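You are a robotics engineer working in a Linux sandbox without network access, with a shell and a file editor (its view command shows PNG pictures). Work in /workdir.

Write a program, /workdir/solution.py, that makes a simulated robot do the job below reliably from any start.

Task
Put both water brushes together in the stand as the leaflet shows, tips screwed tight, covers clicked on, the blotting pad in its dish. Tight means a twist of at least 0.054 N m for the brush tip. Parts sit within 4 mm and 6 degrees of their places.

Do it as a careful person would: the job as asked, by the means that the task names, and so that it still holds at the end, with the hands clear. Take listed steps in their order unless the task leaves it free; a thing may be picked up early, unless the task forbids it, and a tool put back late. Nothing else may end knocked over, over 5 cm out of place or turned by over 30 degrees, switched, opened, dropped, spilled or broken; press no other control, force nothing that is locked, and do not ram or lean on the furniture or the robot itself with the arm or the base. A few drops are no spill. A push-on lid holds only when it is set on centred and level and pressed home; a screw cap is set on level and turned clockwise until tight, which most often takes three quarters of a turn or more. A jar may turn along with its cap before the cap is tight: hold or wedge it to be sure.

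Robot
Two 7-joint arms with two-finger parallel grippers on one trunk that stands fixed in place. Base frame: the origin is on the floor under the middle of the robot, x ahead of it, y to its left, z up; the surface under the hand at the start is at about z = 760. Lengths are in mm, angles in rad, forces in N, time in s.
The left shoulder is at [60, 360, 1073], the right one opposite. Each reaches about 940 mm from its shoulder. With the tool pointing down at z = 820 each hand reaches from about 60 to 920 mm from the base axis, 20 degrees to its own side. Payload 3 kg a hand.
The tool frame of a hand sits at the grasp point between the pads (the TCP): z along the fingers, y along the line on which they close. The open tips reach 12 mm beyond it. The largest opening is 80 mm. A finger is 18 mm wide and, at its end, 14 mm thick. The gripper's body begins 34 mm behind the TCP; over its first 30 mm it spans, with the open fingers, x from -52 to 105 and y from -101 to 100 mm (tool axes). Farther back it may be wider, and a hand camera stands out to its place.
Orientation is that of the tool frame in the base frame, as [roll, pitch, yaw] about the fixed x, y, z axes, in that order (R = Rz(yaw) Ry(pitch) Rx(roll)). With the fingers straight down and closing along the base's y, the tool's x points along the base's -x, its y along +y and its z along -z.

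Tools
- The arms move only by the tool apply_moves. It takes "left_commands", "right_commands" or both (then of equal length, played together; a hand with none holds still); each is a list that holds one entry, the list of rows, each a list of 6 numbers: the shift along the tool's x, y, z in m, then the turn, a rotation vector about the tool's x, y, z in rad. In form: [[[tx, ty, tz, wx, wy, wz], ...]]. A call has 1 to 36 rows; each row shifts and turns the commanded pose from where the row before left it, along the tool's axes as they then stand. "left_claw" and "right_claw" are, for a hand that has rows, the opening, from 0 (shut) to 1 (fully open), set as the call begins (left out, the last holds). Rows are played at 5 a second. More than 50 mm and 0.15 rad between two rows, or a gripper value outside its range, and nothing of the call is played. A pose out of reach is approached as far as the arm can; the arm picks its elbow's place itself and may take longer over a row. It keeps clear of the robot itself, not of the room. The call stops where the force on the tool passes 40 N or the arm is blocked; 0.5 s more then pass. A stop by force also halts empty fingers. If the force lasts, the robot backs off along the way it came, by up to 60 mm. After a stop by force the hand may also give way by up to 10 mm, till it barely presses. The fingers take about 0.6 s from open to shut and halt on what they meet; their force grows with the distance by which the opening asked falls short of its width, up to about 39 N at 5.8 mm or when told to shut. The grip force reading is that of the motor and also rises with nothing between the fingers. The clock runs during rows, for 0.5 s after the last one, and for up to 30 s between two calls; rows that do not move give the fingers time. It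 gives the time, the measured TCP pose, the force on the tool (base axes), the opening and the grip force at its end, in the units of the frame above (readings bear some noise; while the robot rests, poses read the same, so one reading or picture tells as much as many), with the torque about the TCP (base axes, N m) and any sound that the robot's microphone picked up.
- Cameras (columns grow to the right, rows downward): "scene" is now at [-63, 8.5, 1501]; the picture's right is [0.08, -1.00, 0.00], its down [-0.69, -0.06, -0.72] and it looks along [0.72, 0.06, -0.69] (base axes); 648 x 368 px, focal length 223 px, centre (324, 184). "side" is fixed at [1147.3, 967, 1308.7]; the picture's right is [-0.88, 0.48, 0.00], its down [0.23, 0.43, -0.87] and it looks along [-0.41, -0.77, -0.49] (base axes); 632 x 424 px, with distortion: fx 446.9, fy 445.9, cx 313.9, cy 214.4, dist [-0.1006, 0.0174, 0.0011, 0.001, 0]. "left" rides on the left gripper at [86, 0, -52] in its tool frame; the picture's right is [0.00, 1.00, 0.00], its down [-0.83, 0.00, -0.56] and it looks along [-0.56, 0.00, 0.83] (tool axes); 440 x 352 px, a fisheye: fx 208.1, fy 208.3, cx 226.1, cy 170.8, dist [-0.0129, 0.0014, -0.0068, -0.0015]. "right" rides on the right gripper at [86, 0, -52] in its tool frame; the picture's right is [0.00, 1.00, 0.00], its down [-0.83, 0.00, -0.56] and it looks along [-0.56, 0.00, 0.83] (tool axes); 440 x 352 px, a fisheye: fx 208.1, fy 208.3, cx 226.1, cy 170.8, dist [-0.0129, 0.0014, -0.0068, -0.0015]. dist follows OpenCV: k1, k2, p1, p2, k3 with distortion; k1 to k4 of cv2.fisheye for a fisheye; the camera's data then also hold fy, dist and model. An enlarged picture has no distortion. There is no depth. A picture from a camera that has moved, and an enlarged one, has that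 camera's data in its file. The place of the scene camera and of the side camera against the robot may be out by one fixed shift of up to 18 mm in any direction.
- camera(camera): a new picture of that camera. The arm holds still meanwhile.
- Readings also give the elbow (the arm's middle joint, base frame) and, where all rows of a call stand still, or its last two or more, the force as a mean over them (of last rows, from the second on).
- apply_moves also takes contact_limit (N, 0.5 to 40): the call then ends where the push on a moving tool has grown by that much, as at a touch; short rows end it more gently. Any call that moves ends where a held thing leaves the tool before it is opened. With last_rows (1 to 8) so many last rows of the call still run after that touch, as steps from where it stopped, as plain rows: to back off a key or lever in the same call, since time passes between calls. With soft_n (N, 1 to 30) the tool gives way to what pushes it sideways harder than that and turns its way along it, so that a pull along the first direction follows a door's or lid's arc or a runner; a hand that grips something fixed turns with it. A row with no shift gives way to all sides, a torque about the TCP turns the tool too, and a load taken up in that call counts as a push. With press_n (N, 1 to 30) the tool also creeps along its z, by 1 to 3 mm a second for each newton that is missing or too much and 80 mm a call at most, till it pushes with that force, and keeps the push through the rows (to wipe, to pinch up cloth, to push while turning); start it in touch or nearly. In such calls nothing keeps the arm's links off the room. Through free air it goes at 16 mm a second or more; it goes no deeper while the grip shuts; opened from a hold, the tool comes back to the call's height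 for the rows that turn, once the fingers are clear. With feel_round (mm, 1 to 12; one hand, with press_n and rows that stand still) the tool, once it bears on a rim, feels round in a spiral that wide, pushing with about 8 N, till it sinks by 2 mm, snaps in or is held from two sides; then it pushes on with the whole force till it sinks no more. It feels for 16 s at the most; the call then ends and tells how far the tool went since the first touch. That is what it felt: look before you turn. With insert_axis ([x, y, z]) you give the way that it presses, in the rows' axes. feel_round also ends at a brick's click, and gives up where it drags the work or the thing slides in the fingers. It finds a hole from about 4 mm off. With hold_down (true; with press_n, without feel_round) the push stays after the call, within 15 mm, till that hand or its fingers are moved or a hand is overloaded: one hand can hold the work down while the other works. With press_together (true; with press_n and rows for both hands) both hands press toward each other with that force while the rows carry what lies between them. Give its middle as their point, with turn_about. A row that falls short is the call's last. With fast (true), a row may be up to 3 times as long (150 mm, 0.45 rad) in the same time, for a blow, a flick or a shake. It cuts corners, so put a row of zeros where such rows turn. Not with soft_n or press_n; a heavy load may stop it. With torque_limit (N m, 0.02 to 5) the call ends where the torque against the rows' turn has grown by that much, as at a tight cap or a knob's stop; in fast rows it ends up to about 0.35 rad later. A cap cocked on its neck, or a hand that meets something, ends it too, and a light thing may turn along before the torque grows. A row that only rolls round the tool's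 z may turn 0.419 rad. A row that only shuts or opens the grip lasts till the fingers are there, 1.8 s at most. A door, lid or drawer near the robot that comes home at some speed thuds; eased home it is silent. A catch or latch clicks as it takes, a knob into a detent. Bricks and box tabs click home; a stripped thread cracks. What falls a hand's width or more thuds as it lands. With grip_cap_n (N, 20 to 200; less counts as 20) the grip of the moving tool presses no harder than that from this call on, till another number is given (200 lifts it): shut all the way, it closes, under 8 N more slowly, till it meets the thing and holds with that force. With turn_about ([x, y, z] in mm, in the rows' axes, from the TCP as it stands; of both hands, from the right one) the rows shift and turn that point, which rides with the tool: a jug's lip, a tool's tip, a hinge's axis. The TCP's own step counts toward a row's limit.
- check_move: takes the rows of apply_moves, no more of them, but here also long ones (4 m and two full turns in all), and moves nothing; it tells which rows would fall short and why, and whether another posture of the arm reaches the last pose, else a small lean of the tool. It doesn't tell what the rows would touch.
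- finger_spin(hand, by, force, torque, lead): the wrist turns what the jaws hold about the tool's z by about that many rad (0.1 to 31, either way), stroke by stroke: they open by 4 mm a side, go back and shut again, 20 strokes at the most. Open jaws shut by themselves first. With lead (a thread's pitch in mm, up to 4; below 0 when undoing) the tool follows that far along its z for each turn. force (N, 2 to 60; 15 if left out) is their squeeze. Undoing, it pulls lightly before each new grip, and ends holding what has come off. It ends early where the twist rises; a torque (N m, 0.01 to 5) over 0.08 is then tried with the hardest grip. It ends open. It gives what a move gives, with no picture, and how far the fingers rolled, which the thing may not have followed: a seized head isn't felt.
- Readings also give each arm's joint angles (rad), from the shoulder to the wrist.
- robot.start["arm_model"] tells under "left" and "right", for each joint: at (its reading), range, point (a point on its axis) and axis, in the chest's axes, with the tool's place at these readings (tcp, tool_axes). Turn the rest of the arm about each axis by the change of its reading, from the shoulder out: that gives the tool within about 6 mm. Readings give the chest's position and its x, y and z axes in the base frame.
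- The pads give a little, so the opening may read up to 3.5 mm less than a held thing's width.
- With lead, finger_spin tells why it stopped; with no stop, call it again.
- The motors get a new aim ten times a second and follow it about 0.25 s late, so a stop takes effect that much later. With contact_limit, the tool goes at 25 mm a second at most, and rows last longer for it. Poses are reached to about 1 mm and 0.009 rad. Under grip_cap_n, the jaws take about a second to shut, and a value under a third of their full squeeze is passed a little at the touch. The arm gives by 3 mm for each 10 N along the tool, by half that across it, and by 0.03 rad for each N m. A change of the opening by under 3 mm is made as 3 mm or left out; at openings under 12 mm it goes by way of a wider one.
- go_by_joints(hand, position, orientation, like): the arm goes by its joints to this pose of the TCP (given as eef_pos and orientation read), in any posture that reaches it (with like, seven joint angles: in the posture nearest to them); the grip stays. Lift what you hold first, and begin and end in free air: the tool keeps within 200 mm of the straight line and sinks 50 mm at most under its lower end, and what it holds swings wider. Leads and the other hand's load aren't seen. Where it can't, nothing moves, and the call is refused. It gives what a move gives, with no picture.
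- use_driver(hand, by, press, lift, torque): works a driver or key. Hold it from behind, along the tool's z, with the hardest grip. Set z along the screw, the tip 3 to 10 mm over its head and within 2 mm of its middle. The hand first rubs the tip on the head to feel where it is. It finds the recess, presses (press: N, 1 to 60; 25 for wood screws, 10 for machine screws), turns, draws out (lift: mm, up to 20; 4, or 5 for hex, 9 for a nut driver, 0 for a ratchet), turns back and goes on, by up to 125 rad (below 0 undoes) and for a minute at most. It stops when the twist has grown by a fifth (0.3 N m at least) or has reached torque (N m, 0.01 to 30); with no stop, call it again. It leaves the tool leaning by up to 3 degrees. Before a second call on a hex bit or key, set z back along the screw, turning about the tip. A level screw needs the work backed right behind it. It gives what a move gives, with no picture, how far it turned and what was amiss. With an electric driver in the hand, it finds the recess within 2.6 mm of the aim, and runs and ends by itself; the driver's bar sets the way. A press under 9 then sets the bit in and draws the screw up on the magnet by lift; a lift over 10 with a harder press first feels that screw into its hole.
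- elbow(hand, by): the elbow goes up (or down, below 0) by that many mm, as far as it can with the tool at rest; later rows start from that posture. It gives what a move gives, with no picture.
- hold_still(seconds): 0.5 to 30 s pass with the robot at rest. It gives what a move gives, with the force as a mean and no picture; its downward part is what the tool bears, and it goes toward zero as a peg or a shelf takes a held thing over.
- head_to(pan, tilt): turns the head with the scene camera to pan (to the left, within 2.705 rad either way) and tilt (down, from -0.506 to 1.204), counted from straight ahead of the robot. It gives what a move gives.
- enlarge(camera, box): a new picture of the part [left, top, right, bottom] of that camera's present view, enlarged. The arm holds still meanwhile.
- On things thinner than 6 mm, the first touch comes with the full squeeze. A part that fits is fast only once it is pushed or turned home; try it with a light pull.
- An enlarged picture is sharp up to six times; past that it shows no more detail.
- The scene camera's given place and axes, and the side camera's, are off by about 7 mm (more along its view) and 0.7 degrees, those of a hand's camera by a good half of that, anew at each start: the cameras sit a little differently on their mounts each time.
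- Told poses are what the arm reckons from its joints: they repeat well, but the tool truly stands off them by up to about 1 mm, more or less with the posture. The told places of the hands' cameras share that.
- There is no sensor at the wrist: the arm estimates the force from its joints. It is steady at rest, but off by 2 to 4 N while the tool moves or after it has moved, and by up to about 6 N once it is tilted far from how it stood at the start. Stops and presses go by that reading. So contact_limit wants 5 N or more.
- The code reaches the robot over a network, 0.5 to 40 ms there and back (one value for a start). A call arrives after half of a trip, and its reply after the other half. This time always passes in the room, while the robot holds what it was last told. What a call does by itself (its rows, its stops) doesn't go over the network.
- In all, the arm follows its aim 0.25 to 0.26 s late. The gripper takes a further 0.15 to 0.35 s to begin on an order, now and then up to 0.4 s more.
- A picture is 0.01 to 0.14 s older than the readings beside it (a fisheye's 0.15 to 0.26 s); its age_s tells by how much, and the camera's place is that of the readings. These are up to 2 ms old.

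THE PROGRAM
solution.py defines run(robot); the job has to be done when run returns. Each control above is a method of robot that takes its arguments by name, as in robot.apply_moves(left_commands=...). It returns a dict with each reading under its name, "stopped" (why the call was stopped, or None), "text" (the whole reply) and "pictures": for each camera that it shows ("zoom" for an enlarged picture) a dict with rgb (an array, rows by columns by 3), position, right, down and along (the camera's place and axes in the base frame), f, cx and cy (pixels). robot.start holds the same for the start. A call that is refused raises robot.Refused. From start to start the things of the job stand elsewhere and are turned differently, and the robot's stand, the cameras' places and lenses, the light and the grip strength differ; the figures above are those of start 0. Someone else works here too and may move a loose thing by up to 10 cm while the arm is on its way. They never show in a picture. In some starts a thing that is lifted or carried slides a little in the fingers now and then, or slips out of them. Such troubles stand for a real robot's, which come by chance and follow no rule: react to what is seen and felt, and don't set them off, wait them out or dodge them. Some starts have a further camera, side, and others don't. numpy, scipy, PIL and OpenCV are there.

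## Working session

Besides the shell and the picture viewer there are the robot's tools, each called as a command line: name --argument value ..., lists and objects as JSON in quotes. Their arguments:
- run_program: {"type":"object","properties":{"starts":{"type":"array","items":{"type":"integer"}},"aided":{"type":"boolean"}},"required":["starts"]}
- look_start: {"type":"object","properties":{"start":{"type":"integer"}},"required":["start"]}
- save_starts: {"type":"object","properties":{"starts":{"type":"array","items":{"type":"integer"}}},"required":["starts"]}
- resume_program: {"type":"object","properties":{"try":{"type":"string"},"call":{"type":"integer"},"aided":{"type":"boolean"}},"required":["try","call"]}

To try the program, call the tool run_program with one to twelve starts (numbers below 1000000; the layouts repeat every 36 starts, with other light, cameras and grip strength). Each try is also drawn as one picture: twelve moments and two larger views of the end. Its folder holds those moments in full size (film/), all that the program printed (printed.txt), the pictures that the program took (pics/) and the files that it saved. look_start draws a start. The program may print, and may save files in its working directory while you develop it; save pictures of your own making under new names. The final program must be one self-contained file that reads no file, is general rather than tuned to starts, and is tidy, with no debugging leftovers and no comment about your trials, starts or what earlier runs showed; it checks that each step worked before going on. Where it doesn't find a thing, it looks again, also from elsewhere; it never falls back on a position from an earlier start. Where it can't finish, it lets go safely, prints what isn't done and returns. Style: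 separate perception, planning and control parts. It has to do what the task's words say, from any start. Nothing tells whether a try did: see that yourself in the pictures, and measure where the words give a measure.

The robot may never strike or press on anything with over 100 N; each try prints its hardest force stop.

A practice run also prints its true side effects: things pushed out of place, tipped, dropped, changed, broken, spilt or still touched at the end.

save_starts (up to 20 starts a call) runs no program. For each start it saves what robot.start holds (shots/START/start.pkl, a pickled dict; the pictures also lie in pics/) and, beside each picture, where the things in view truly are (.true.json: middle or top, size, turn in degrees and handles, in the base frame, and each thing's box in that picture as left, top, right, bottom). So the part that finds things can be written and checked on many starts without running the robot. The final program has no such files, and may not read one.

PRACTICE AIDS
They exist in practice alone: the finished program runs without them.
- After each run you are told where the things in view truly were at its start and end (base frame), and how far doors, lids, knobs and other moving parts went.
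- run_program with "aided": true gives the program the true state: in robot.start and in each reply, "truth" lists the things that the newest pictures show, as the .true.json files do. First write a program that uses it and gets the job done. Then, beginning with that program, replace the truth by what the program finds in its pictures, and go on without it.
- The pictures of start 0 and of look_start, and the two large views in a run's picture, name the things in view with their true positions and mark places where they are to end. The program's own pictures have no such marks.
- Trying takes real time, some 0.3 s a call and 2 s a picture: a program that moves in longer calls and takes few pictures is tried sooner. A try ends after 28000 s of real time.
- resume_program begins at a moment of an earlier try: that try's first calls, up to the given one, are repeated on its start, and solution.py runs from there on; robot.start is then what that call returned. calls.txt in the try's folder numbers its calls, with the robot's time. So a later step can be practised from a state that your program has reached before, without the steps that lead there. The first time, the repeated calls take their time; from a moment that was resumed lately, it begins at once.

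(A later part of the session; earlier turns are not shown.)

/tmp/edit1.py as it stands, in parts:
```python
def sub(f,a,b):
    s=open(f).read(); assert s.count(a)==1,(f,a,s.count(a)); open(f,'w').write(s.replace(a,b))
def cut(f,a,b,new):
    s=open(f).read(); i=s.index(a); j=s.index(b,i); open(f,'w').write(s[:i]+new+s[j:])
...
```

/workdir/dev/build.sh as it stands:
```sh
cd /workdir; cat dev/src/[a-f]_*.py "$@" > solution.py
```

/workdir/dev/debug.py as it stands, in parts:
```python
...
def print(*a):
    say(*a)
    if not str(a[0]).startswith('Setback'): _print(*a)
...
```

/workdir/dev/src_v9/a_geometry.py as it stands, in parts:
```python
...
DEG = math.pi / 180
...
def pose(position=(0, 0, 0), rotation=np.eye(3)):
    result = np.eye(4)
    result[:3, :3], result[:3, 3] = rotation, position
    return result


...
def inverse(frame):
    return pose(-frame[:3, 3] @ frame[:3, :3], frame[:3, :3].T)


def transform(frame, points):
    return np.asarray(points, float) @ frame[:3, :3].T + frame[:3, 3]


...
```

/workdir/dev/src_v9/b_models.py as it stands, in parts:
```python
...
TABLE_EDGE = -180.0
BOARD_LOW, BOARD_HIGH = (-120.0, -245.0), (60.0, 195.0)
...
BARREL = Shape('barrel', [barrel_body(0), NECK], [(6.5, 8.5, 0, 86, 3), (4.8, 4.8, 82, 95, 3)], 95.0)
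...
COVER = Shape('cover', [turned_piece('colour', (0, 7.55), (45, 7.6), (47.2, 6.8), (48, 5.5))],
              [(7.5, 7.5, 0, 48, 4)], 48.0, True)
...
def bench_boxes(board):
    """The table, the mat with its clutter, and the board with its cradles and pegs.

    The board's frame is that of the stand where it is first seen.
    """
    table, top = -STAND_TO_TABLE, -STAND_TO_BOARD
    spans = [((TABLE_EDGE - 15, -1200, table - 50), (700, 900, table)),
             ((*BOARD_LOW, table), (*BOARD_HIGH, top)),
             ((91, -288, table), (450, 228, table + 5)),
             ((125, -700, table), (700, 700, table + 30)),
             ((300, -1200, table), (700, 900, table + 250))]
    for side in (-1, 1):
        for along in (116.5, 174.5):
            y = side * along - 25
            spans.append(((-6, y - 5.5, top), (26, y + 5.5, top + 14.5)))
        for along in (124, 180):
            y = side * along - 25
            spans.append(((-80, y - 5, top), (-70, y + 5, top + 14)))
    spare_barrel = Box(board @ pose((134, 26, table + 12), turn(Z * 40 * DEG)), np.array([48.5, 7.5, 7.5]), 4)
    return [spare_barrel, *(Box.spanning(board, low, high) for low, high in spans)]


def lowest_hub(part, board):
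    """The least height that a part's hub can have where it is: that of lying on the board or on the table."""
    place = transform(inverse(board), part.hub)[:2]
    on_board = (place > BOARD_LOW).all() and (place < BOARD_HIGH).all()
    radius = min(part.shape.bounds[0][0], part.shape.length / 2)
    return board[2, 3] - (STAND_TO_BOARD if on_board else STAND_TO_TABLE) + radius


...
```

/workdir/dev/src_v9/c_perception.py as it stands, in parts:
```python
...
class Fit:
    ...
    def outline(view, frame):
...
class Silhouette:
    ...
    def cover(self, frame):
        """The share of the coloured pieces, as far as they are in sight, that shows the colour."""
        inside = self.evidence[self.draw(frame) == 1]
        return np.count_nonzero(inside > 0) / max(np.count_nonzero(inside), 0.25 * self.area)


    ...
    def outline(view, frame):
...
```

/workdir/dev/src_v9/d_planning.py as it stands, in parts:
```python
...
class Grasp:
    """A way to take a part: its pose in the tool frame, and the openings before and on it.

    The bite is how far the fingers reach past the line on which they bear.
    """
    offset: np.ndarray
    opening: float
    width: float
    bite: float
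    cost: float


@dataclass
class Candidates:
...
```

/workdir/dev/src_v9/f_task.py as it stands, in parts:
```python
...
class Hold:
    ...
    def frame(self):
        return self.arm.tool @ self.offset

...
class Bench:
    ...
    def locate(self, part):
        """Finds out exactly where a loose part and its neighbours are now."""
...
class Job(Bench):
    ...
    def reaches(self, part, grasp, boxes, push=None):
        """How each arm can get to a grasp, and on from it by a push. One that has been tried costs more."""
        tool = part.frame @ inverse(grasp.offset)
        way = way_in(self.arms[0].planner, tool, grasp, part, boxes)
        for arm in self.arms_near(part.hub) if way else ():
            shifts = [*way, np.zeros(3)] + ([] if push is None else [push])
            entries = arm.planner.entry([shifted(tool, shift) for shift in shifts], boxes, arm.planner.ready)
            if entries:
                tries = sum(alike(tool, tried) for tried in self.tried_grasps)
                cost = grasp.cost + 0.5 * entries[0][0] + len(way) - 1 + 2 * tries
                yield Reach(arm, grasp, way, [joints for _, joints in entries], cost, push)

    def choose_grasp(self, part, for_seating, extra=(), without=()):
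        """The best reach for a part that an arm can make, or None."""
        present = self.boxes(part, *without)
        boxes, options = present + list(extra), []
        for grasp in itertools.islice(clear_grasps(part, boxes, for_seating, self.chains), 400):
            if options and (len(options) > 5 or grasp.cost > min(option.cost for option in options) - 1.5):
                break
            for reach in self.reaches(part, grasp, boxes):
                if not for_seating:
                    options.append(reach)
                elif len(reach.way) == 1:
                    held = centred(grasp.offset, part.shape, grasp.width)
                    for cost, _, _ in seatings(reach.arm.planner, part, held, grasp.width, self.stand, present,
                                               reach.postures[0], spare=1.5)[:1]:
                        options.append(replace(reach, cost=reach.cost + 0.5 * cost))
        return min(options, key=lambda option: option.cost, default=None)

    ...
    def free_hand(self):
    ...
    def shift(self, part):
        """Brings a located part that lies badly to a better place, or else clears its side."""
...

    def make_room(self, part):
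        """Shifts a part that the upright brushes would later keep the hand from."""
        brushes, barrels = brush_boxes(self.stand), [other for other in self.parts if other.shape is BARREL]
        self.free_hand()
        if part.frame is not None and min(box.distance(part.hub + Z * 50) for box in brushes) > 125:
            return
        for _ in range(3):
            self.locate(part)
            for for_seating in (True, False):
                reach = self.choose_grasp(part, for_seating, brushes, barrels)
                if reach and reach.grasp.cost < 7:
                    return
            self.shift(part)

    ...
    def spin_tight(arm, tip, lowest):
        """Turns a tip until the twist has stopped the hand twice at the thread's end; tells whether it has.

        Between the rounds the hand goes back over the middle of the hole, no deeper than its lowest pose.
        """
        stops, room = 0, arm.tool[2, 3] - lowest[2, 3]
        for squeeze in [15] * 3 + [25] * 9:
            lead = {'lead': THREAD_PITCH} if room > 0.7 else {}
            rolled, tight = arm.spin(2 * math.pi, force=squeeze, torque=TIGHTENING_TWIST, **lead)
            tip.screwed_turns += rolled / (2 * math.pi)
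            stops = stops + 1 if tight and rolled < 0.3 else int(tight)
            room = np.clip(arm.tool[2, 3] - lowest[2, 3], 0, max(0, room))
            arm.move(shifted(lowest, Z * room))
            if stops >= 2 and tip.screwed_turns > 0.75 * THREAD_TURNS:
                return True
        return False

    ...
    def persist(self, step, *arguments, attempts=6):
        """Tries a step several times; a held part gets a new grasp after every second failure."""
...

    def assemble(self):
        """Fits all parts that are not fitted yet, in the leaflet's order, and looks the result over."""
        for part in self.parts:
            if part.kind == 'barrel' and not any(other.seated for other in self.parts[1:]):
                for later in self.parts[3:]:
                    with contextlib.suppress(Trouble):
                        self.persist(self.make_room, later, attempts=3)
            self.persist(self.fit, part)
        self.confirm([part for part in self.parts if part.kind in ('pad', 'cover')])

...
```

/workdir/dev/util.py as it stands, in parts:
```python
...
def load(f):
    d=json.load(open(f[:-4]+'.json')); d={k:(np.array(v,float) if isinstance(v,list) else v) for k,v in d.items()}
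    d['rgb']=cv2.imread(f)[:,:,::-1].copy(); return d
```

View /tmp/m.png

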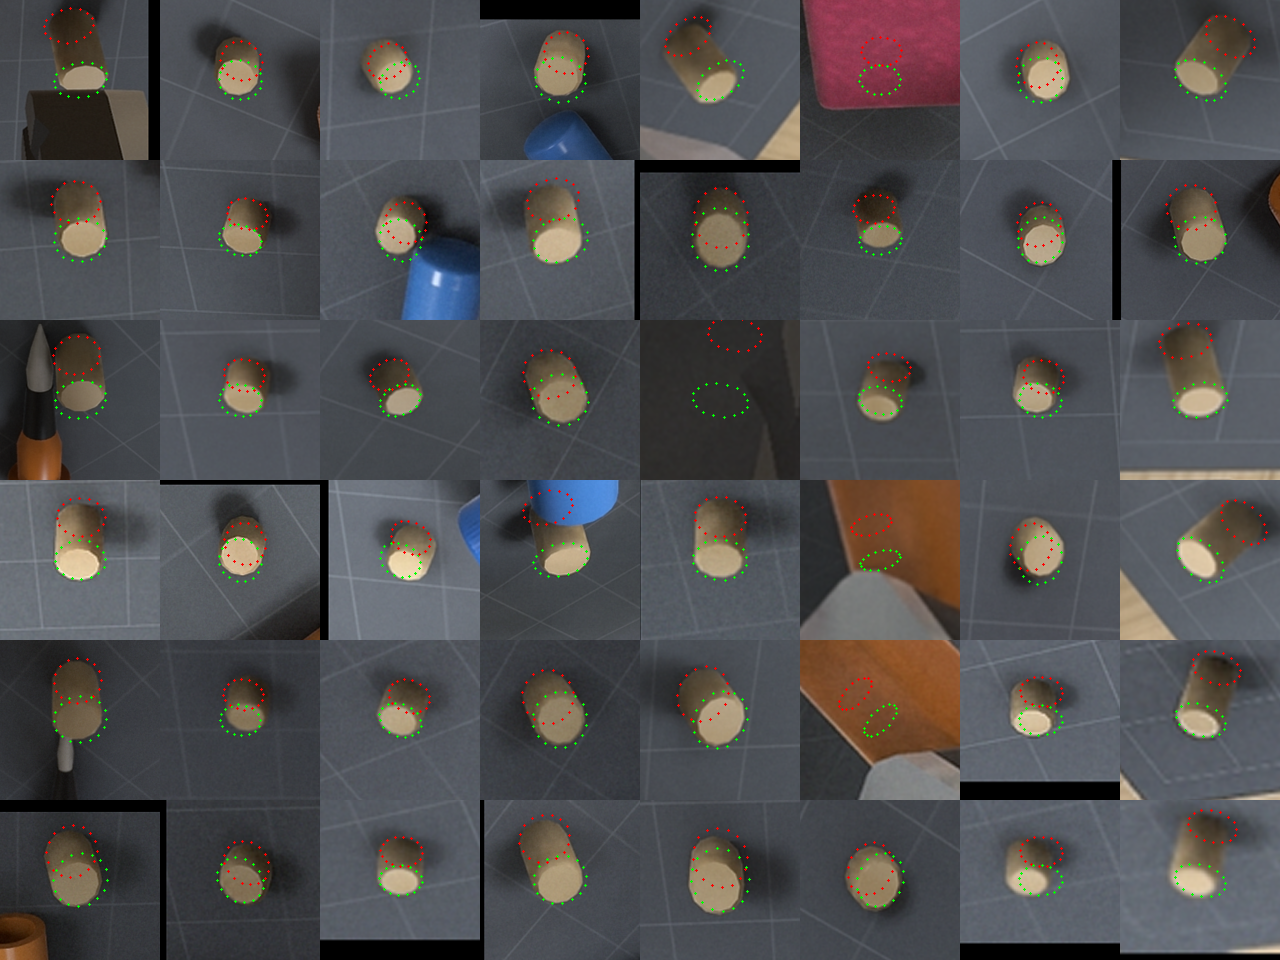

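```bash
cd /workdir && grep -E "spin \(" runs/043_start123/trace.txt | cut -c1-110 | head -30; grep -n -E "THREAD_|TIP_HOME|TIP_SET_ON" dev/src/b_models.py; python3 - <<'EOF'
import pickle,numpy as np
T=pickle.load(open('/workdir/dev/truths.pkl','rb'))
print(type(T))
for k in sorted(T) if isinstance(T,dict) else range(len(T)):
    L=T[k]
    st=[t for t in L if t['name']=='brush stand'][0]
    for t in L:
        if t['name'] in('brush cover',):
            c=np.array(t['centre'])-np.array(st['centre'])-(0,28,0)
            m=min(c[0]+120,c[1]+245,60-c[0],195-c[1])
            if m<12: print(k,t['name'],c[:2].round(),round(t['centre'][2]),'margin',round(m),'yaw',t.get('yaw'),'tilt',t.get('tilt'))
EOF
```

```text
[585 774s] spin (6.283, False) [730.3 -20.2 889.9] F [-0.6 -2.1 -0.4] q7 1.911 
[587 811s] spin (6.283, False) [730.4 -19.  888.6] F [ 0.7 -1.1 -0.3] q7 -0.976 
[589 842s] spin (6.283, False) [729.7 -21.  887.9] F [-1.3 -0.9  0.8] q7 -0.986 
[591 855s] spin (0.209, True) [729.7 -19.9 887.7] F [ 0.2 -0.2 -0.2] q7 -0.511 
[593 873s] spin (0.96, True) [729.9 -19.9 887.9] F [-0.2 -1.2  0.4] q7 -0.82 
[595 888s] spin (0.454, True) [730.2 -20.1 887.9] F [ 1.4 -0.6 -0.7] q7 -0.489 
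[597 908s] spin (2.496, True) [729.4 -21.  887.9] F [-0.9 -2.  -0.2] q7 0.614 
[599 928s] spin (1.868, True) [730.2 -20.4 887.7] F [ 0.5 -0.1 -0.1] q7 1.028 
[601 976s] spin (5.463, True) [729.9 -21.8 887.8] F [-1.7 -1.5 -0.5] q7 0.679 
[603 1024s] spin (6.283, False) [729.  -20.1 887.7] F [ 0.3 -1.2 -0.1] q7 -0.651 
[605 1039s] spin (0.611, True) [729.  -20.  887.8] F [ 0.2 -1.1  0. ] q7 -1.311 
[607 1058s] spin (1.553, True) [729.9 -20.  887.9] F [-0.9 -1.5 -0.6] q7 0.663 
[618 1091s] spin (0.698, True) [730.  -20.8 890.6] F [-0.4 -1.3  1.1] q7 -0.309 
[620 1129s] spin (3.718, True) [730.2 -20.3 890.4] F [-0.2 -1.  -0.7] q7 -0.297 
[622 1146s] spin (0.576, True) [729.3 -20.  890.3] F [ 0.1 -1.7  0.8] q7 -0.274 
[624 1161s] spin (0.209, True) [729.4 -19.7 889.9] F [ 0.6 -0.6  0.9] q7 -0.71 
[721 1303s] spin (6.283, False) [728.6 -69.3 889.4] F [-0.7 -2.  -0.6] q7 1.833 
[723 1330s] spin (6.283, False) [727.9 -70.4 888.7] F [ 0.5 -2.3 -0.6] q7 1.859 
[725 1370s] spin (6.283, False) [728.9 -72.6 887.9] F [ 0.1 -0.1 -1.2] q7 -0.757 
[727 1400s] spin (2.164, True) [728.3 -71.7 887.8] F [-1.4 -1.6 -0.8] q7 0.429 
[729 1432s] spin (4.119, True) [730.4 -69.8 887.7] F [-0.6 -1.1 -0.7] q7 -0.105 
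[731 1487s] spin (5.568, True) [730.6 -71.2 887.9] F [-0.7 -2.3  1.3] q7 -2.285 
[733 1512s] spin (1.082, True) [730.8 -70.5 889.4] F [-0.1 -0.9  0.2] q7 -0.667 
[735 1533s] spin (1.536, True) [730.7 -71.4 889.5] F [ 0.  -0.9 -1. ] q7 -0.192 
[737 1558s] spin (1.274, True) [730.1 -71.  889.3] F [-0.4 -0.9  0.3] q7 -0.642 
[739 1577s] spin (2.496, True) [729.5 -71.3 887.9] F [-0.1  0.2  0.5] q7 0.644 
[741 1593s] spin (0.332, True) [729.7 -69.8 887.2] F [-0.4 -1.1  1.3] q7 -0.686 
[743 1608s] spin (0.332, True) [729.8 -69.1 887.4] F [ 0.9 -1.3 -0.7] q7 -0.653 
[758 1643s] spin (0.401, True) [727.8 -72.3 890.5] F [-0.3 -0.3 -0.1] q7 -0.578 
[760 1661s] spin (0.925, True) [728.5 -70.2 890.6] F [ 0.5 -0.1 -0.1] q7 -1.04 
18:TIP_SET_ON, TIP_HOME, COVER_HOME = 90.5, 86.0, 103.0
19:THREAD_PITCH = 1.5
20:THREAD_TURNS = (TIP_SET_ON - TIP_HOME) / THREAD_PITCH
100:    tip = [(vertices + Z * TIP_HOME, material) for vertices, material in TIPS[colour].pieces]
101:    return Shape('brush', [body, *tip], BARREL.bounds, TIP_HOME + TIPS[colour].length)
137:    height = {'barrel': 0.0, 'tip': TIP_SET_ON, 'cover': COVER_HOME}[part.kind]
143:    sunk = TIP_SET_ON - TIP_HOME if part.kind == 'tip' and part.fastened else 0.0
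<class 'dict'>
0 brush cover [ 16. 211.] 770 margin -16 yaw 135.0 tilt 99
0 brush cover [-110. -119.] 773 margin 10 yaw 37.0 tilt 90
1 brush cover [77. 88.] 768 margin -17 yaw 23.0 tilt 90
2 brush cover [ -24. -243.] 773 margin 2 yaw -53.0 tilt 89
3 brush cover [-146.  111.] 768 margin -26 yaw -63.0 tilt 90
5 brush cover [ 72. -13.] 771 margin -12 yaw -39.0 tilt 82
5 brush cover [ -51. -236.] 773 margin 9 yaw -19.0 tilt 90Traceback (most recent call last):
  File "<stdin>", line 6, in <module>
IndexError: list index out of range
```

```bash
cd /workdir && python3 - <<'EOF'
import pickle,numpy as np
T=pickle.load(open('/workdir/dev/truths.pkl','rb'))
for k in sorted(T):
    L=T[k]
    st=[t for t in L if t['name']=='project board']
    if not st: print(k,'no board'); continue
    for t in L:
        if t['name'] in('brush cover','brush tip'):
            c=np.array(t['centre'])-np.array(st[0]['centre'])-(30,25,0)
            m=min(c[0]+120,c[1]+245,60-c[0],195-c[1])
            if m<12 and c[0]<-40: print(k,t['name'],c[:2].round(),round(t['centre'][2]),'margin',round(m),'yaw',t.get('yaw'),'tilt',t.get('tilt'))
EOF
grep -E "cover" runs/043_start137/trace.txt | head -12 | cut -c1-200
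```

```text
0 brush tip [ -84. -234.] 771 margin 11 yaw -100.0 tilt 103
0 brush cover [-110. -119.] 773 margin 10 yaw 37.0 tilt 90
1 brush tip [-131.   99.] 768 margin -11 yaw -116.0 tilt 89
3 brush cover [-146.  111.] 768 margin -26 yaw -63.0 tilt 90
4 brush tip [-119.   77.] 771 margin 1 yaw -175.0 tilt 103
5 brush cover [ -51. -236.] 773 margin 9 yaw -19.0 tilt 90
6 brush tip [-63. 217.] 766 margin -22 yaw -157.0 tilt 101
7 brush cover [-111.   60.] 773 margin 9 yaw -63.0 tilt 90
7 brush tip [-134.   94.] 766 margin -14 yaw -154.0 tilt 100
7 brush cover [-112.  -96.] 773 margin 8 yaw 1.0 tilt 90
10 brush tip [-150.  -10.] 766 margin -30 yaw 45.0 tilt 101
12 no board
13 brush cover [-165.  -25.] 767 margin -45 yaw 59.0 tilt 90
14 brush tip [-131.  160.] 770 margin -11 yaw -175.0 tilt 109
15 brush cover [ -55. -296.] 768 margin -51 yaw -113.0 tilt 90
16 no board
19 brush cover [-115. -195.] 773 margin 5 yaw 97.0 tilt 90
21 brush tip [-85. 212.] 766 margin -17 yaw 89.0 tilt 101
21 brush tip [-125. -115.] 770 margin -5 yaw -174.0 tilt 86
23 brush cover [-142.  168.] 768 margin -22 yaw 160.0 tilt 90
24 brush cover [-125.  151.] 772 margin -5 yaw 178.0 tilt 105
26 brush cover [ -49. -259.] 771 margin -14 yaw -49.0 tilt 100
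27 brush tip [-128.  160.] 769 margin -8 yaw 113.0 tilt 88
27 brush cover [ -96. -265.] 767 margin -20 yaw -107.0 tilt 90
29 brush tip [-132. -148.] 768 margin -12 yaw 141.0 tilt 91
29 brush cover [-132. -231.] 770 margin -12 yaw -134.0 tilt 98
31 brush cover [-112. -147.] 773 margin 8 yaw 90.0 tilt 90
32 no board
33 brush tip [-131.  -63.] 766 margin -11 yaw -141.0 tilt 101
34 no board
[194 233s]  spot missing ['orange cover']
[194 233s]  spot missing ['orange cover']
[219 268s]  spot missing ['orange cover']
[219 268s]  spot missing ['orange cover']
[236 290s]  fit trial blue cover [806.23 141.86 767.36] hd -109 tilt 90.1 sup 0.90 cov 0.83 d [-2.15 -0.18 -0.85] [ 3.04 -0.1   0.01] open 0.80 
[236 290s]  fit trial blue cover [806.54 142.48 767.13] hd 71 tilt 89.3 sup 0.88 cov 0.82 d [-2.38  0.22  1.54] [3.31 0.65 0.02] open -0.80 
[256 312s] TAKE blue cover shift left bite 3.0 off [12. -0. 24.] toolz [-1.  0. -0.] open 56 cost 7.0/8.4 way [ 0.  0. 45.]
[269 330s]  fit last_look blue cover [806.41 141.33 767.48] hd -110 tilt 89.6 sup 0.84 cov 0.88 d [ 0.03 -0.36  0.47] [-0.45  0.46  0.  ] open 0.00 
[276 341s] close_on left blue cover w 47.4 F 20.2 dz -0.1 
[294 368s]  spot missing ['orange cover']
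[294 368s]  spot missing ['orange cover']
[310 388s]  fit trial blue cover [634.79  47.23 773.35] hd 2 tilt 89.2 sup 0.91 cov 0.93 d [-2.54 -0.72  0.67] [1.71 0.82 0.01] open -1.40 
```

```bash
cd /workdir && cat > /tmp/e.py <<'EOF'
exec(open('/tmp/edit1.py').read())
sub(B,'''        for along in (124, 180):
            y = side * along - 25
            spans.append(((-80, y - 5, top), (-70, y + 5, top + 14)))
''','''        for along, radius, height in ((124, 4.5, 8.5), (180, 5.5, 14.5)):
            y = side * along - 25
            spans.append(((-80 - radius, y - radius, top), (-80 + radius, y + radius, top + height)))
''')
cut(B,'def lowest_hub','    radius = min(part.shape.bounds','''def board_margin(point, board):
    """How far a point is inside the board's outline."""
    place = transform(inverse(board), point)[:2]
    return min(*(place - BOARD_LOW), *(BOARD_HIGH - place))


def may_roll_off(cover, board):
    """Whether a loose cover leans on the board's edge next to the table's, for all that is known of its pose."""
    if cover.frame is None or transform(inverse(board), cover.hub)[0] > TABLE_EDGE + 120:
        return False
    margin = board_margin(cover.hub, board)
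    if not cover.sure:
        return -30 < margin < 10
    return -30 < margin < 4 and (abs(cover.frame[2, 2]) > math.sin(3 * DEG) or margin > -3)


def lowest_hub(part, board):
    """The least height that a part's hub can have where it is: that of lying on the board or on the table."""
    on_board = board_margin(part.hub, board) > 0
''')
sub(F,'''    cost: float
    push: np.ndarray = None
''','''    cost: float
    tries: int
    push: np.ndarray = None
''')
sub(F,"[joints for _, joints in entries], cost, push)","[joints for _, joints in entries], cost, tries, push)")
sub(F,"elif len(reach.way) == 1:","elif len(reach.way) == 1 and reach.tries < 2:")
sub(F,'''"""Turns a tip until the twist has stopped the hand twice at the thread's end; tells whether it has.''','''"""Turns a tip until the twist stops the hand again and again at the thread's end; tells whether it does.''')
sub(F,"stops = stops + 1 if tight and rolled < 0.3 else int(tight)","stops = stops + 1 if tight else 0")
sub(F,"if stops >= 2 and tip.screwed_turns","if stops >= (2 if rolled < 0.3 else 3) and tip.screwed_turns")
sub(F,'''    def make_room(self, part):''','''    def secure(self, cover):
        """Shifts a cover that could roll off the table once the board is touched."""
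        if may_roll_off(cover, self.board):
            self.free_hand()
            self.locate(cover)
            if may_roll_off(cover, self.board):
                self.shift(cover)

    def make_room(self, part):''')
cut(F,'    def assemble(self):','            self.persist(self.fit, part)','''    def prepare(self, part):
        """Shifts those of the later parts that could be lost or out of reach once a part is fitted."""
        later = [other for other in self.parts[self.parts.index(part) + 1:] if not other.seated]
        chores = [(self.secure, other) for other in later if other.shape is COVER]
        if part.shape is BARREL and not any(other.seated for other in self.parts if other.shape is BARREL):
            chores += [(self.make_room, other) for other in later if other.shape is not BARREL]
        for chore, other in chores:
            with contextlib.suppress(Trouble):
                self.persist(chore, other, attempts=3)

    def assemble(self):
        """Fits all parts that are not fitted yet, in the leaflet's order, and looks the result over."""
        for part in self.parts:
            self.prepare(part)
''')
EOF
python3 /tmp/e.py && diff -r dev/src dev/src_v9 | grep -c '^[<>]' && sed -n 103,114p dev/src/b_models.py && sh dev/build.sh dev/debug.py && awk 'length>120' dev/src/*.py; cat dev/mock.py | tail -40; nproc
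```

```text
57

@dataclass(eq=False)
class Part:
    """A part of the job. Its pose is sure once it has been looked at closely."""
    shape: Shape
    colour: str
    frame: np.ndarray = None
    sure: bool = False
    seated: bool = False
    fastened: bool = False
    screwed_turns: float = 0.0

    b=getattr(g,'bite',0); W['steps'].append(f"{p.colour[0]}{p.kind[:3]}{'*' if traceback.extract_stack()[-3].name=='shift' else ''}{arm.side[0].upper()}{g.cost:.0f}"+(f'b{b:.1f}' if b<2.5 else '')+'~'*(len(R.way)>1))
    if VERB: print('take',p.name,arm.side,'off',inverse(g.offset)[:3,3],'z',T[:3,2],f'open {g.opening:.0f} cost {g.cost:.1f} bite {b:.1f}',a[0][0])
hook(Job,'take',tk)
def sv(s,r,p,R):
    way=R.push
    f=W['true'][p.name]; sw=math.remainder(heading_of(way)-heading_of(f[:3,2]),math.pi); e=f[:3,3]
    W['true'][p.name]=pose(e+way,turn(Z*sw))@pose(-e)@f
    T=R.arm.tool; W['steps'].append(f"{p.colour[0]}{p.kind[:3]}>>{R.arm.side[0].upper()}{R.grasp.cost:.0f}{way[:2].round()}"+'~'*(len(R.way)>1))
    if VERB: print('shove',way,T[:3,:3],R.grasp)
hook(Job,'shove',None,sv)
def ld(s,r): 
    for p in s.parts:
        if p.name==W['last']: W['true'][p.name]=p.frame
hook(Job,'lay_down',lambda s:W.update(last=s.hold.part.name),ld)
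hook(Bench,'post_watcher',None,lambda s,r,*a:r is None and W['notes'].append('no watcher '+s.hold.part.name))
def displace(L,rng):
    j=Job(Robot(L)); j.stand=j.board=L['stand']; j.leaflet=L['leaflet']
    for p in j.parts: p.frame=L['parts'][p.name]
    while True:
        p=j.parts[rng.integers(7)]; h=p.hub+level(rng.uniform(0,7))*rng.uniform(30,100); r=transform(inverse(j.board),h)
        for floor in (-40,-34,-35):
            f=j.board@lying(p.shape,np.array([r[0],r[1],floor]),rng.uniform(0,7)); V=transform(f,p.shape.vertices())
            g=Planner.gap(V,j.boxes(p)); gh=Planner.gap(V[np.argsort(V[:,2])[:3]],j.boxes(p))
            if -0.6<g and gh<0.6 and Planner.gap(V+Z*7,j.boxes(p))>3 and r[0]>-170:
                L['parts'][p.name]=f; return f'[{p.name} to {r[:2].round()} {heading_of(f[:3,2])/DEG:.0f}]'
def play(s):
    L=layout(s); note=displace(L,np.random.default_rng(SEED*100+s)) if SEED>=100 else ''; W.clear(); W.update(stand=L['stand'],leaflet=L['leaflet'],true=dict(L['parts']),held=None,notes=[],steps=[],rng=np.random.default_rng(SEED))
    r=Robot(L); W['shape']={p.name:p.shape for p in Job(r).parts}; t=time.process_time()
    global print
    import builtins
    print=lambda *a:W['notes'].append(a[0].replace('Setback: the ','')) if not VERB else builtins.print(*a)
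    try: run(r)
    except Exception: traceback.print_exc()
    print=builtins.print
    N={}
    for n in W['notes']: N[n]=N.get(n,0)+1
    print(s,note,f'cpu {time.process_time()-t:.0f} sw {r.swings}',*W['steps'],'|',*[f'{k}{"" if v==1 else f" x{v}"}' for k,v in N.items()],flush=True)
if __name__=='__main__':
    for s in ARGS:
        if s!='-v': play(int(s))
2
```

```bash
cd /workdir && export OMP_NUM_THREADS=1 OPENBLAS_NUM_THREADS=1; (python3 dev/mock.py $(seq 0 2 35) > /tmp/m0.txt 2>&1 &) ; timeout 575 python3 dev/mock.py 29 11 $(seq 1 2 35 | grep -v -E '^(29|11)$') > /tmp/m1.txt 2>&1; cat /tmp/m0.txt /tmp/m1.txt | sort -n | cut -c1-220
```

```text
0  cpu 23 sw 519 mpadL0 bbarL0 obarR0 btip*R7 btipR1 otipR2 bcov*L6 bcovR1 ocovR1 | Done.
1  cpu 61 sw 635 mpadR0 bcov>>L3[ -0. -12.] bcov*L11 bbar*L-0 bbarR2 obar*R2 obarR2 btipL0 otip*R4 otipR1 bcovR1 ocovL1 | Done.
2  cpu 17 sw 475 mpadR0 bbarL0 obar*R6 obarL1 btipL3 otipL7 bcovR2 ocovR1 | Done.
3  cpu 31 sw 540 mpadL2 btip>>L11[ -9. 125.] bbarL0 obarR0 btip*L7b2.1 btipR1 otipL4 bcovL0 ocovL3 | Done.
4  cpu 54 sw 577 mpadR0 btip>>L4[-22.  21.] bbarL1 obarR0 btip*L1~ btipR1 otipL0 bcovR1 ocovR4 | Done.
5  cpu 44 sw 523 mpadR0 bcov*R15 bbar*L0 bbarR1 obarR0 btipL3 otipR2 bcovR1 ocovR1 | no watcher magenta pad Done.
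6  cpu 19 sw 491 mpadR0 bbarL3 obarR0 btip*L11b2.4~ btipR0 otipR0 bcovL2 ocovR2 | Done.
7  cpu 31 sw 521 mpadR0 bbarL0 obarR0 btip*L1 btip*L2 btipR1 otipR5 bcovR1 ocovR0 | left arm has no clear way. Done.
8  cpu 17 sw 462 mpadR0 bbarL3 obarR0 btipL1 otipR8 bcovL1 ocovL3 | Done.
9  cpu 22 sw 464 mpadR0 bbarL1 obarR0 btipL7 otipR2 bcov*L4~ bcovR1 ocovR1 | Done.
10  cpu 41 sw 445 mpadR1 bbarL1 obarR0 btipR0 otip>>R0[13. 27.] otipL2 bcovL2 ocovL0 | Done.
11  cpu 24 sw 517 mpadR0 bbarL0 obarR0 btip*R4 btipR0 otip*R4 otipL1 bcovL1 ocovR1 | Done.
12  cpu 42 sw 520 mpadR0 bbar*L-0 bbarR2 obarR0 btip*L10b2.2~ btipR1 otipL0 bcovL1 ocovR1 | Done.
13  cpu 31 sw 640 mpadR0 otip>>R2[-7. 10.] otip*L12b1.4 btip*L6b2.2 bbar*L-0 bbarL2 obarR0 btipR1 otipL1 bcovR1 ocovR1 | Done.
14  cpu 15 sw 445 mpadR0 bbarL0 obarR0 btipL5 otipR1 bcovL1 ocovL1 | Done.
15  cpu 30 sw 477 mpadR0 bcov*R3 bbarL3 obarR0 btip*L4 btipR1 otipR1 bcovL1 ocovR1 | no watcher magenta pad Done.
16  cpu 15 sw 452 mpadR0 bbarL0 obarR0 btipL1 otipL1 bcovR1 ocovR1 | no watcher magenta pad Done.
17  cpu 21 sw 471 mpadL0 bbarL0 obarR0 btipL1 otipR0 bcov*L4~ bcovR1 ocovR1 | Done.
18  cpu 22 sw 537 mpadR0 otip*R4 bbarL1 obarR0 btipR1 otipL1 bcovL1 ocovL1 | Done.
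19  cpu 20 sw 501 mpadR0 bbarL0 obarR0 btipL0 otip*R1 otipL1 bcovL2 ocovR1 | Done.
20  cpu 20 sw 510 mpadR0 otip*L3 bbarL3 obarR0 btipL3 otipR1 bcovL6 ocovR1 | no watcher magenta pad Done.
21  cpu 170 sw 535 mpadR0 bbarL0 obarR0 btip>>L4[-31.  -5.]~ btip>>L5[-22.  -6.]~ btip>>L7[-18.  -9.]~ btipR1 otipR0 bcov*L1 bcovR1 ocovR2 | Done.
22  cpu 16 sw 452 mpadR0 bbarL1 obarR0 btipL1 otipR1 bcovL3 ocovR0 | Done.
23  cpu 20 sw 519 mpadL0 bbarL0 obarR0 btip*L5 btipR1 otipL4 bcovL5 ocovR3 | Done.
24  cpu 36 sw 579 bcov*L0 mpadL0 otip>>R9[-18. -10.] ocov*L6 bbarL0 obarR0 btipR1 otipR0 bcovR1 ocovR1 | Done.
25  cpu 22 sw 543 mpadL2 otip*L6 bbarL0 obar*R6 obarL2 btipR3 otipL1 bcovR0 ocovR1 | Done.
26  cpu 19 sw 505 mpadR0 bbarL1 obarR1 btip*R7 btipL1 otipL3 bcovL2 ocovR1 | Done.
27  cpu 17 sw 470 mpad*L2~ mpadR0 bbarL0 obarR0 btipL1 otipR8 bcovR0 ocovR5 | Done.
28  cpu 21 sw 505 mpadR1 btip*L10 bbarL0 obarR0 btipR1 otipR0 bcov*L7 bcovR1 ocovR0 | Done.
29  cpu 20 sw 531 ocov*R1 mpadR0 bcov*L7 bbarL0 obarR0 btipR3 otipL2 bcovR1 ocovL1 | Done.
30  cpu 23 sw 572 mpadR0 otip*L7 bbarL2 obarR4 btipR2 otipL1 bcovL4 ocov*R0 ocovL1 | Done.
32  cpu 15 sw 386 mpadR0 bbarL1 obarR0 btipL4 otipR3 bcovL3 ocovR1 | Done.
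34  cpu 22 sw 529 mpadR0 bbar*L1 bbarR4 obarR0 btipL1 otipL2 bcovL0 ocovL2 | Done.
```

```bash
cd /workdir && export OMP_NUM_THREADS=1 OPENBLAS_NUM_THREADS=1; cp -r dev/src dev/src_v10; sh dev/build.sh dev/debug.py dev/stress.py; cat dev/stress.py; (python3 dev/mock.py 31 33 35 > /tmp/m2.txt 2>&1 &); python3 dev/mock.py -v 7 2>&1 | cut -c1-200 | head -20
```

```text
KEYS={0: [472, 244, 1083], 14: [562, 353, 1076], 22: [504, 156, 1075], 16: [408, 46, 1076], 32: [656, 219, 1073]}
MODE={}
_run2=run
def run(robot):
    for s,k in KEYS.items():
        if np.abs(np.array(robot.start['left_eef_pos'])-k).max()<1.5: MODE['s']=s; print('stress',s)
    _run2(robot)
def fool(j,step):
    say('FOOL',step); j.follow_stand(nudged(j.stand,np.array(step,float)),0)
_fetch=Job.fetch
def fetch(s,p):
    _fetch(s,p); m=MODE.get('s')
    if p.name not in MODE:
        MODE[p.name]=1
        if m==0 and p.name=='orange barrel': fool(s,(30,-25,0,0,0,0.1))
        if m==14 and p.name=='orange tip': fool(s,(20,25,0,0,0,-0.1))
        if m==22 and p.name=='magenta pad': fool(s,(-25,40,0,0,0,0.15))
        if m==22 and p.name=='orange cover': fool(s,(8,-8,0,0,0,0.05))
_fit=Job.screw
def screw(s,p):
    if MODE.get('s')==0 and 'screw' not in MODE: MODE['screw']=1; fool(s,(25,20,0,0,0,0.05))
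    _fit(s,p)
Job.screw=screw; Job.fetch=fetch
_seat=Job.post_watcher
def pw(s,*a):
    n=s.hold.part.name
    if MODE.get('s')==32 and 'drop'+n not in MODE and n in('magenta pad','blue barrel','blue tip','orange cover'):
        MODE['drop'+n]=1; say('DROP',n); s.hold.arm.grip(45 if n!='magenta pad' else 70); s.hold.arm.grip(0)
    if MODE.get('s') in(14,16) and 'drop'+n not in MODE and n in{14:('blue barrel','orange tip','blue cover'),16:('orange barrel','blue tip','orange cover')}[MODE['s']]:
        MODE['drop'+n]=1; say('DROP',n); h=s.hold; arm=h.arm
        arm.touch(shifted(arm.tool,Z*(max(812,arm.tool[2,3]-h.frame[2,3]+767)-arm.tool[2,3])),force=6); arm.grip(h.width+14); arm.move(shifted(arm.tool,-arm.tool[:3,2]*45+Z*25)); arm.move(shifted(arm.tool,Z*110)); arm.grip(0)
        raise Trouble('stress drop')
    return _seat(s,*a)
Job.post_watcher=pw
take magenta pad right off [-0.  -0.  24.5] z [ 0.18  0.01 -0.98] open 54 cost 0.0 bite 10.0 [ 0.39  0.43 -0.02  2.24 -0.15  0.31 -0.61]
take blue barrel left off [ 1.94 -0.   50.48] z [ 0.01 -0.25 -0.97] open 27 cost 0.1 bite 9.0 [ 0.3   0.79 -0.02  1.55  0.37  0.75 -1.54]
take orange barrel right off [ 1.94  0.   50.48] z [-0.02  0.24 -0.97] open 27 cost 0.1 bite 9.0 [ 0.22  0.78  0.    1.57  0.34  0.79 -1.58]
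take blue tip left off [ 3.88 -0.04  9.03] z [ 0.06 -0.06 -1.  ] open 26 cost 1.1 bite 8.0 [ 1.12  1.15 -1.12  1.67  1.24  1.08  2.  ]
Setback: the left arm has no clear way.
take blue tip left off [ 7.17 -0.83  4.11] z [ 0.22 -0.06 -0.97] open 26 cost 2.3 bite 5.1 [ 1.1   0.99 -0.95  1.79  1.19  0.75  1.99]
take blue tip right off [5.46 0.   8.67] z [ 0.26  0.15 -0.95] open 26 cost 0.6 bite 6.5 [ 0.59  0.7  -0.02  1.83 -0.02  0.32  0.08]
take orange tip right off [8.67 1.21 8.93] z [ 0.13  0.06 -0.99] open 26 cost 4.7 bite 3.2 [ 0.68  0.77  0.06  1.63 -0.14  0.61 -0.85]
take blue cover right off [ 5.5  0.  26. ] z [ 0.  0. -1.] open 25 cost 0.9 bite 6.5 [ 0.63  0.78  0.02  1.57 -0.02  0.79  0.18]
take orange cover right off [ 5.46  0.   26.67] z [-0.    0.12 -0.99] open 25 cost 0.4 bite 6.5 [ 0.36  0.55  0.08  1.99  0.14  0.55 -1.27]
Done.
7  cpu 30 sw 521 mpadR0 bbarL0 obarR0 btip*L1 btip*L2 btipR1 otipR5 bcovR1 ocovR0 |
```

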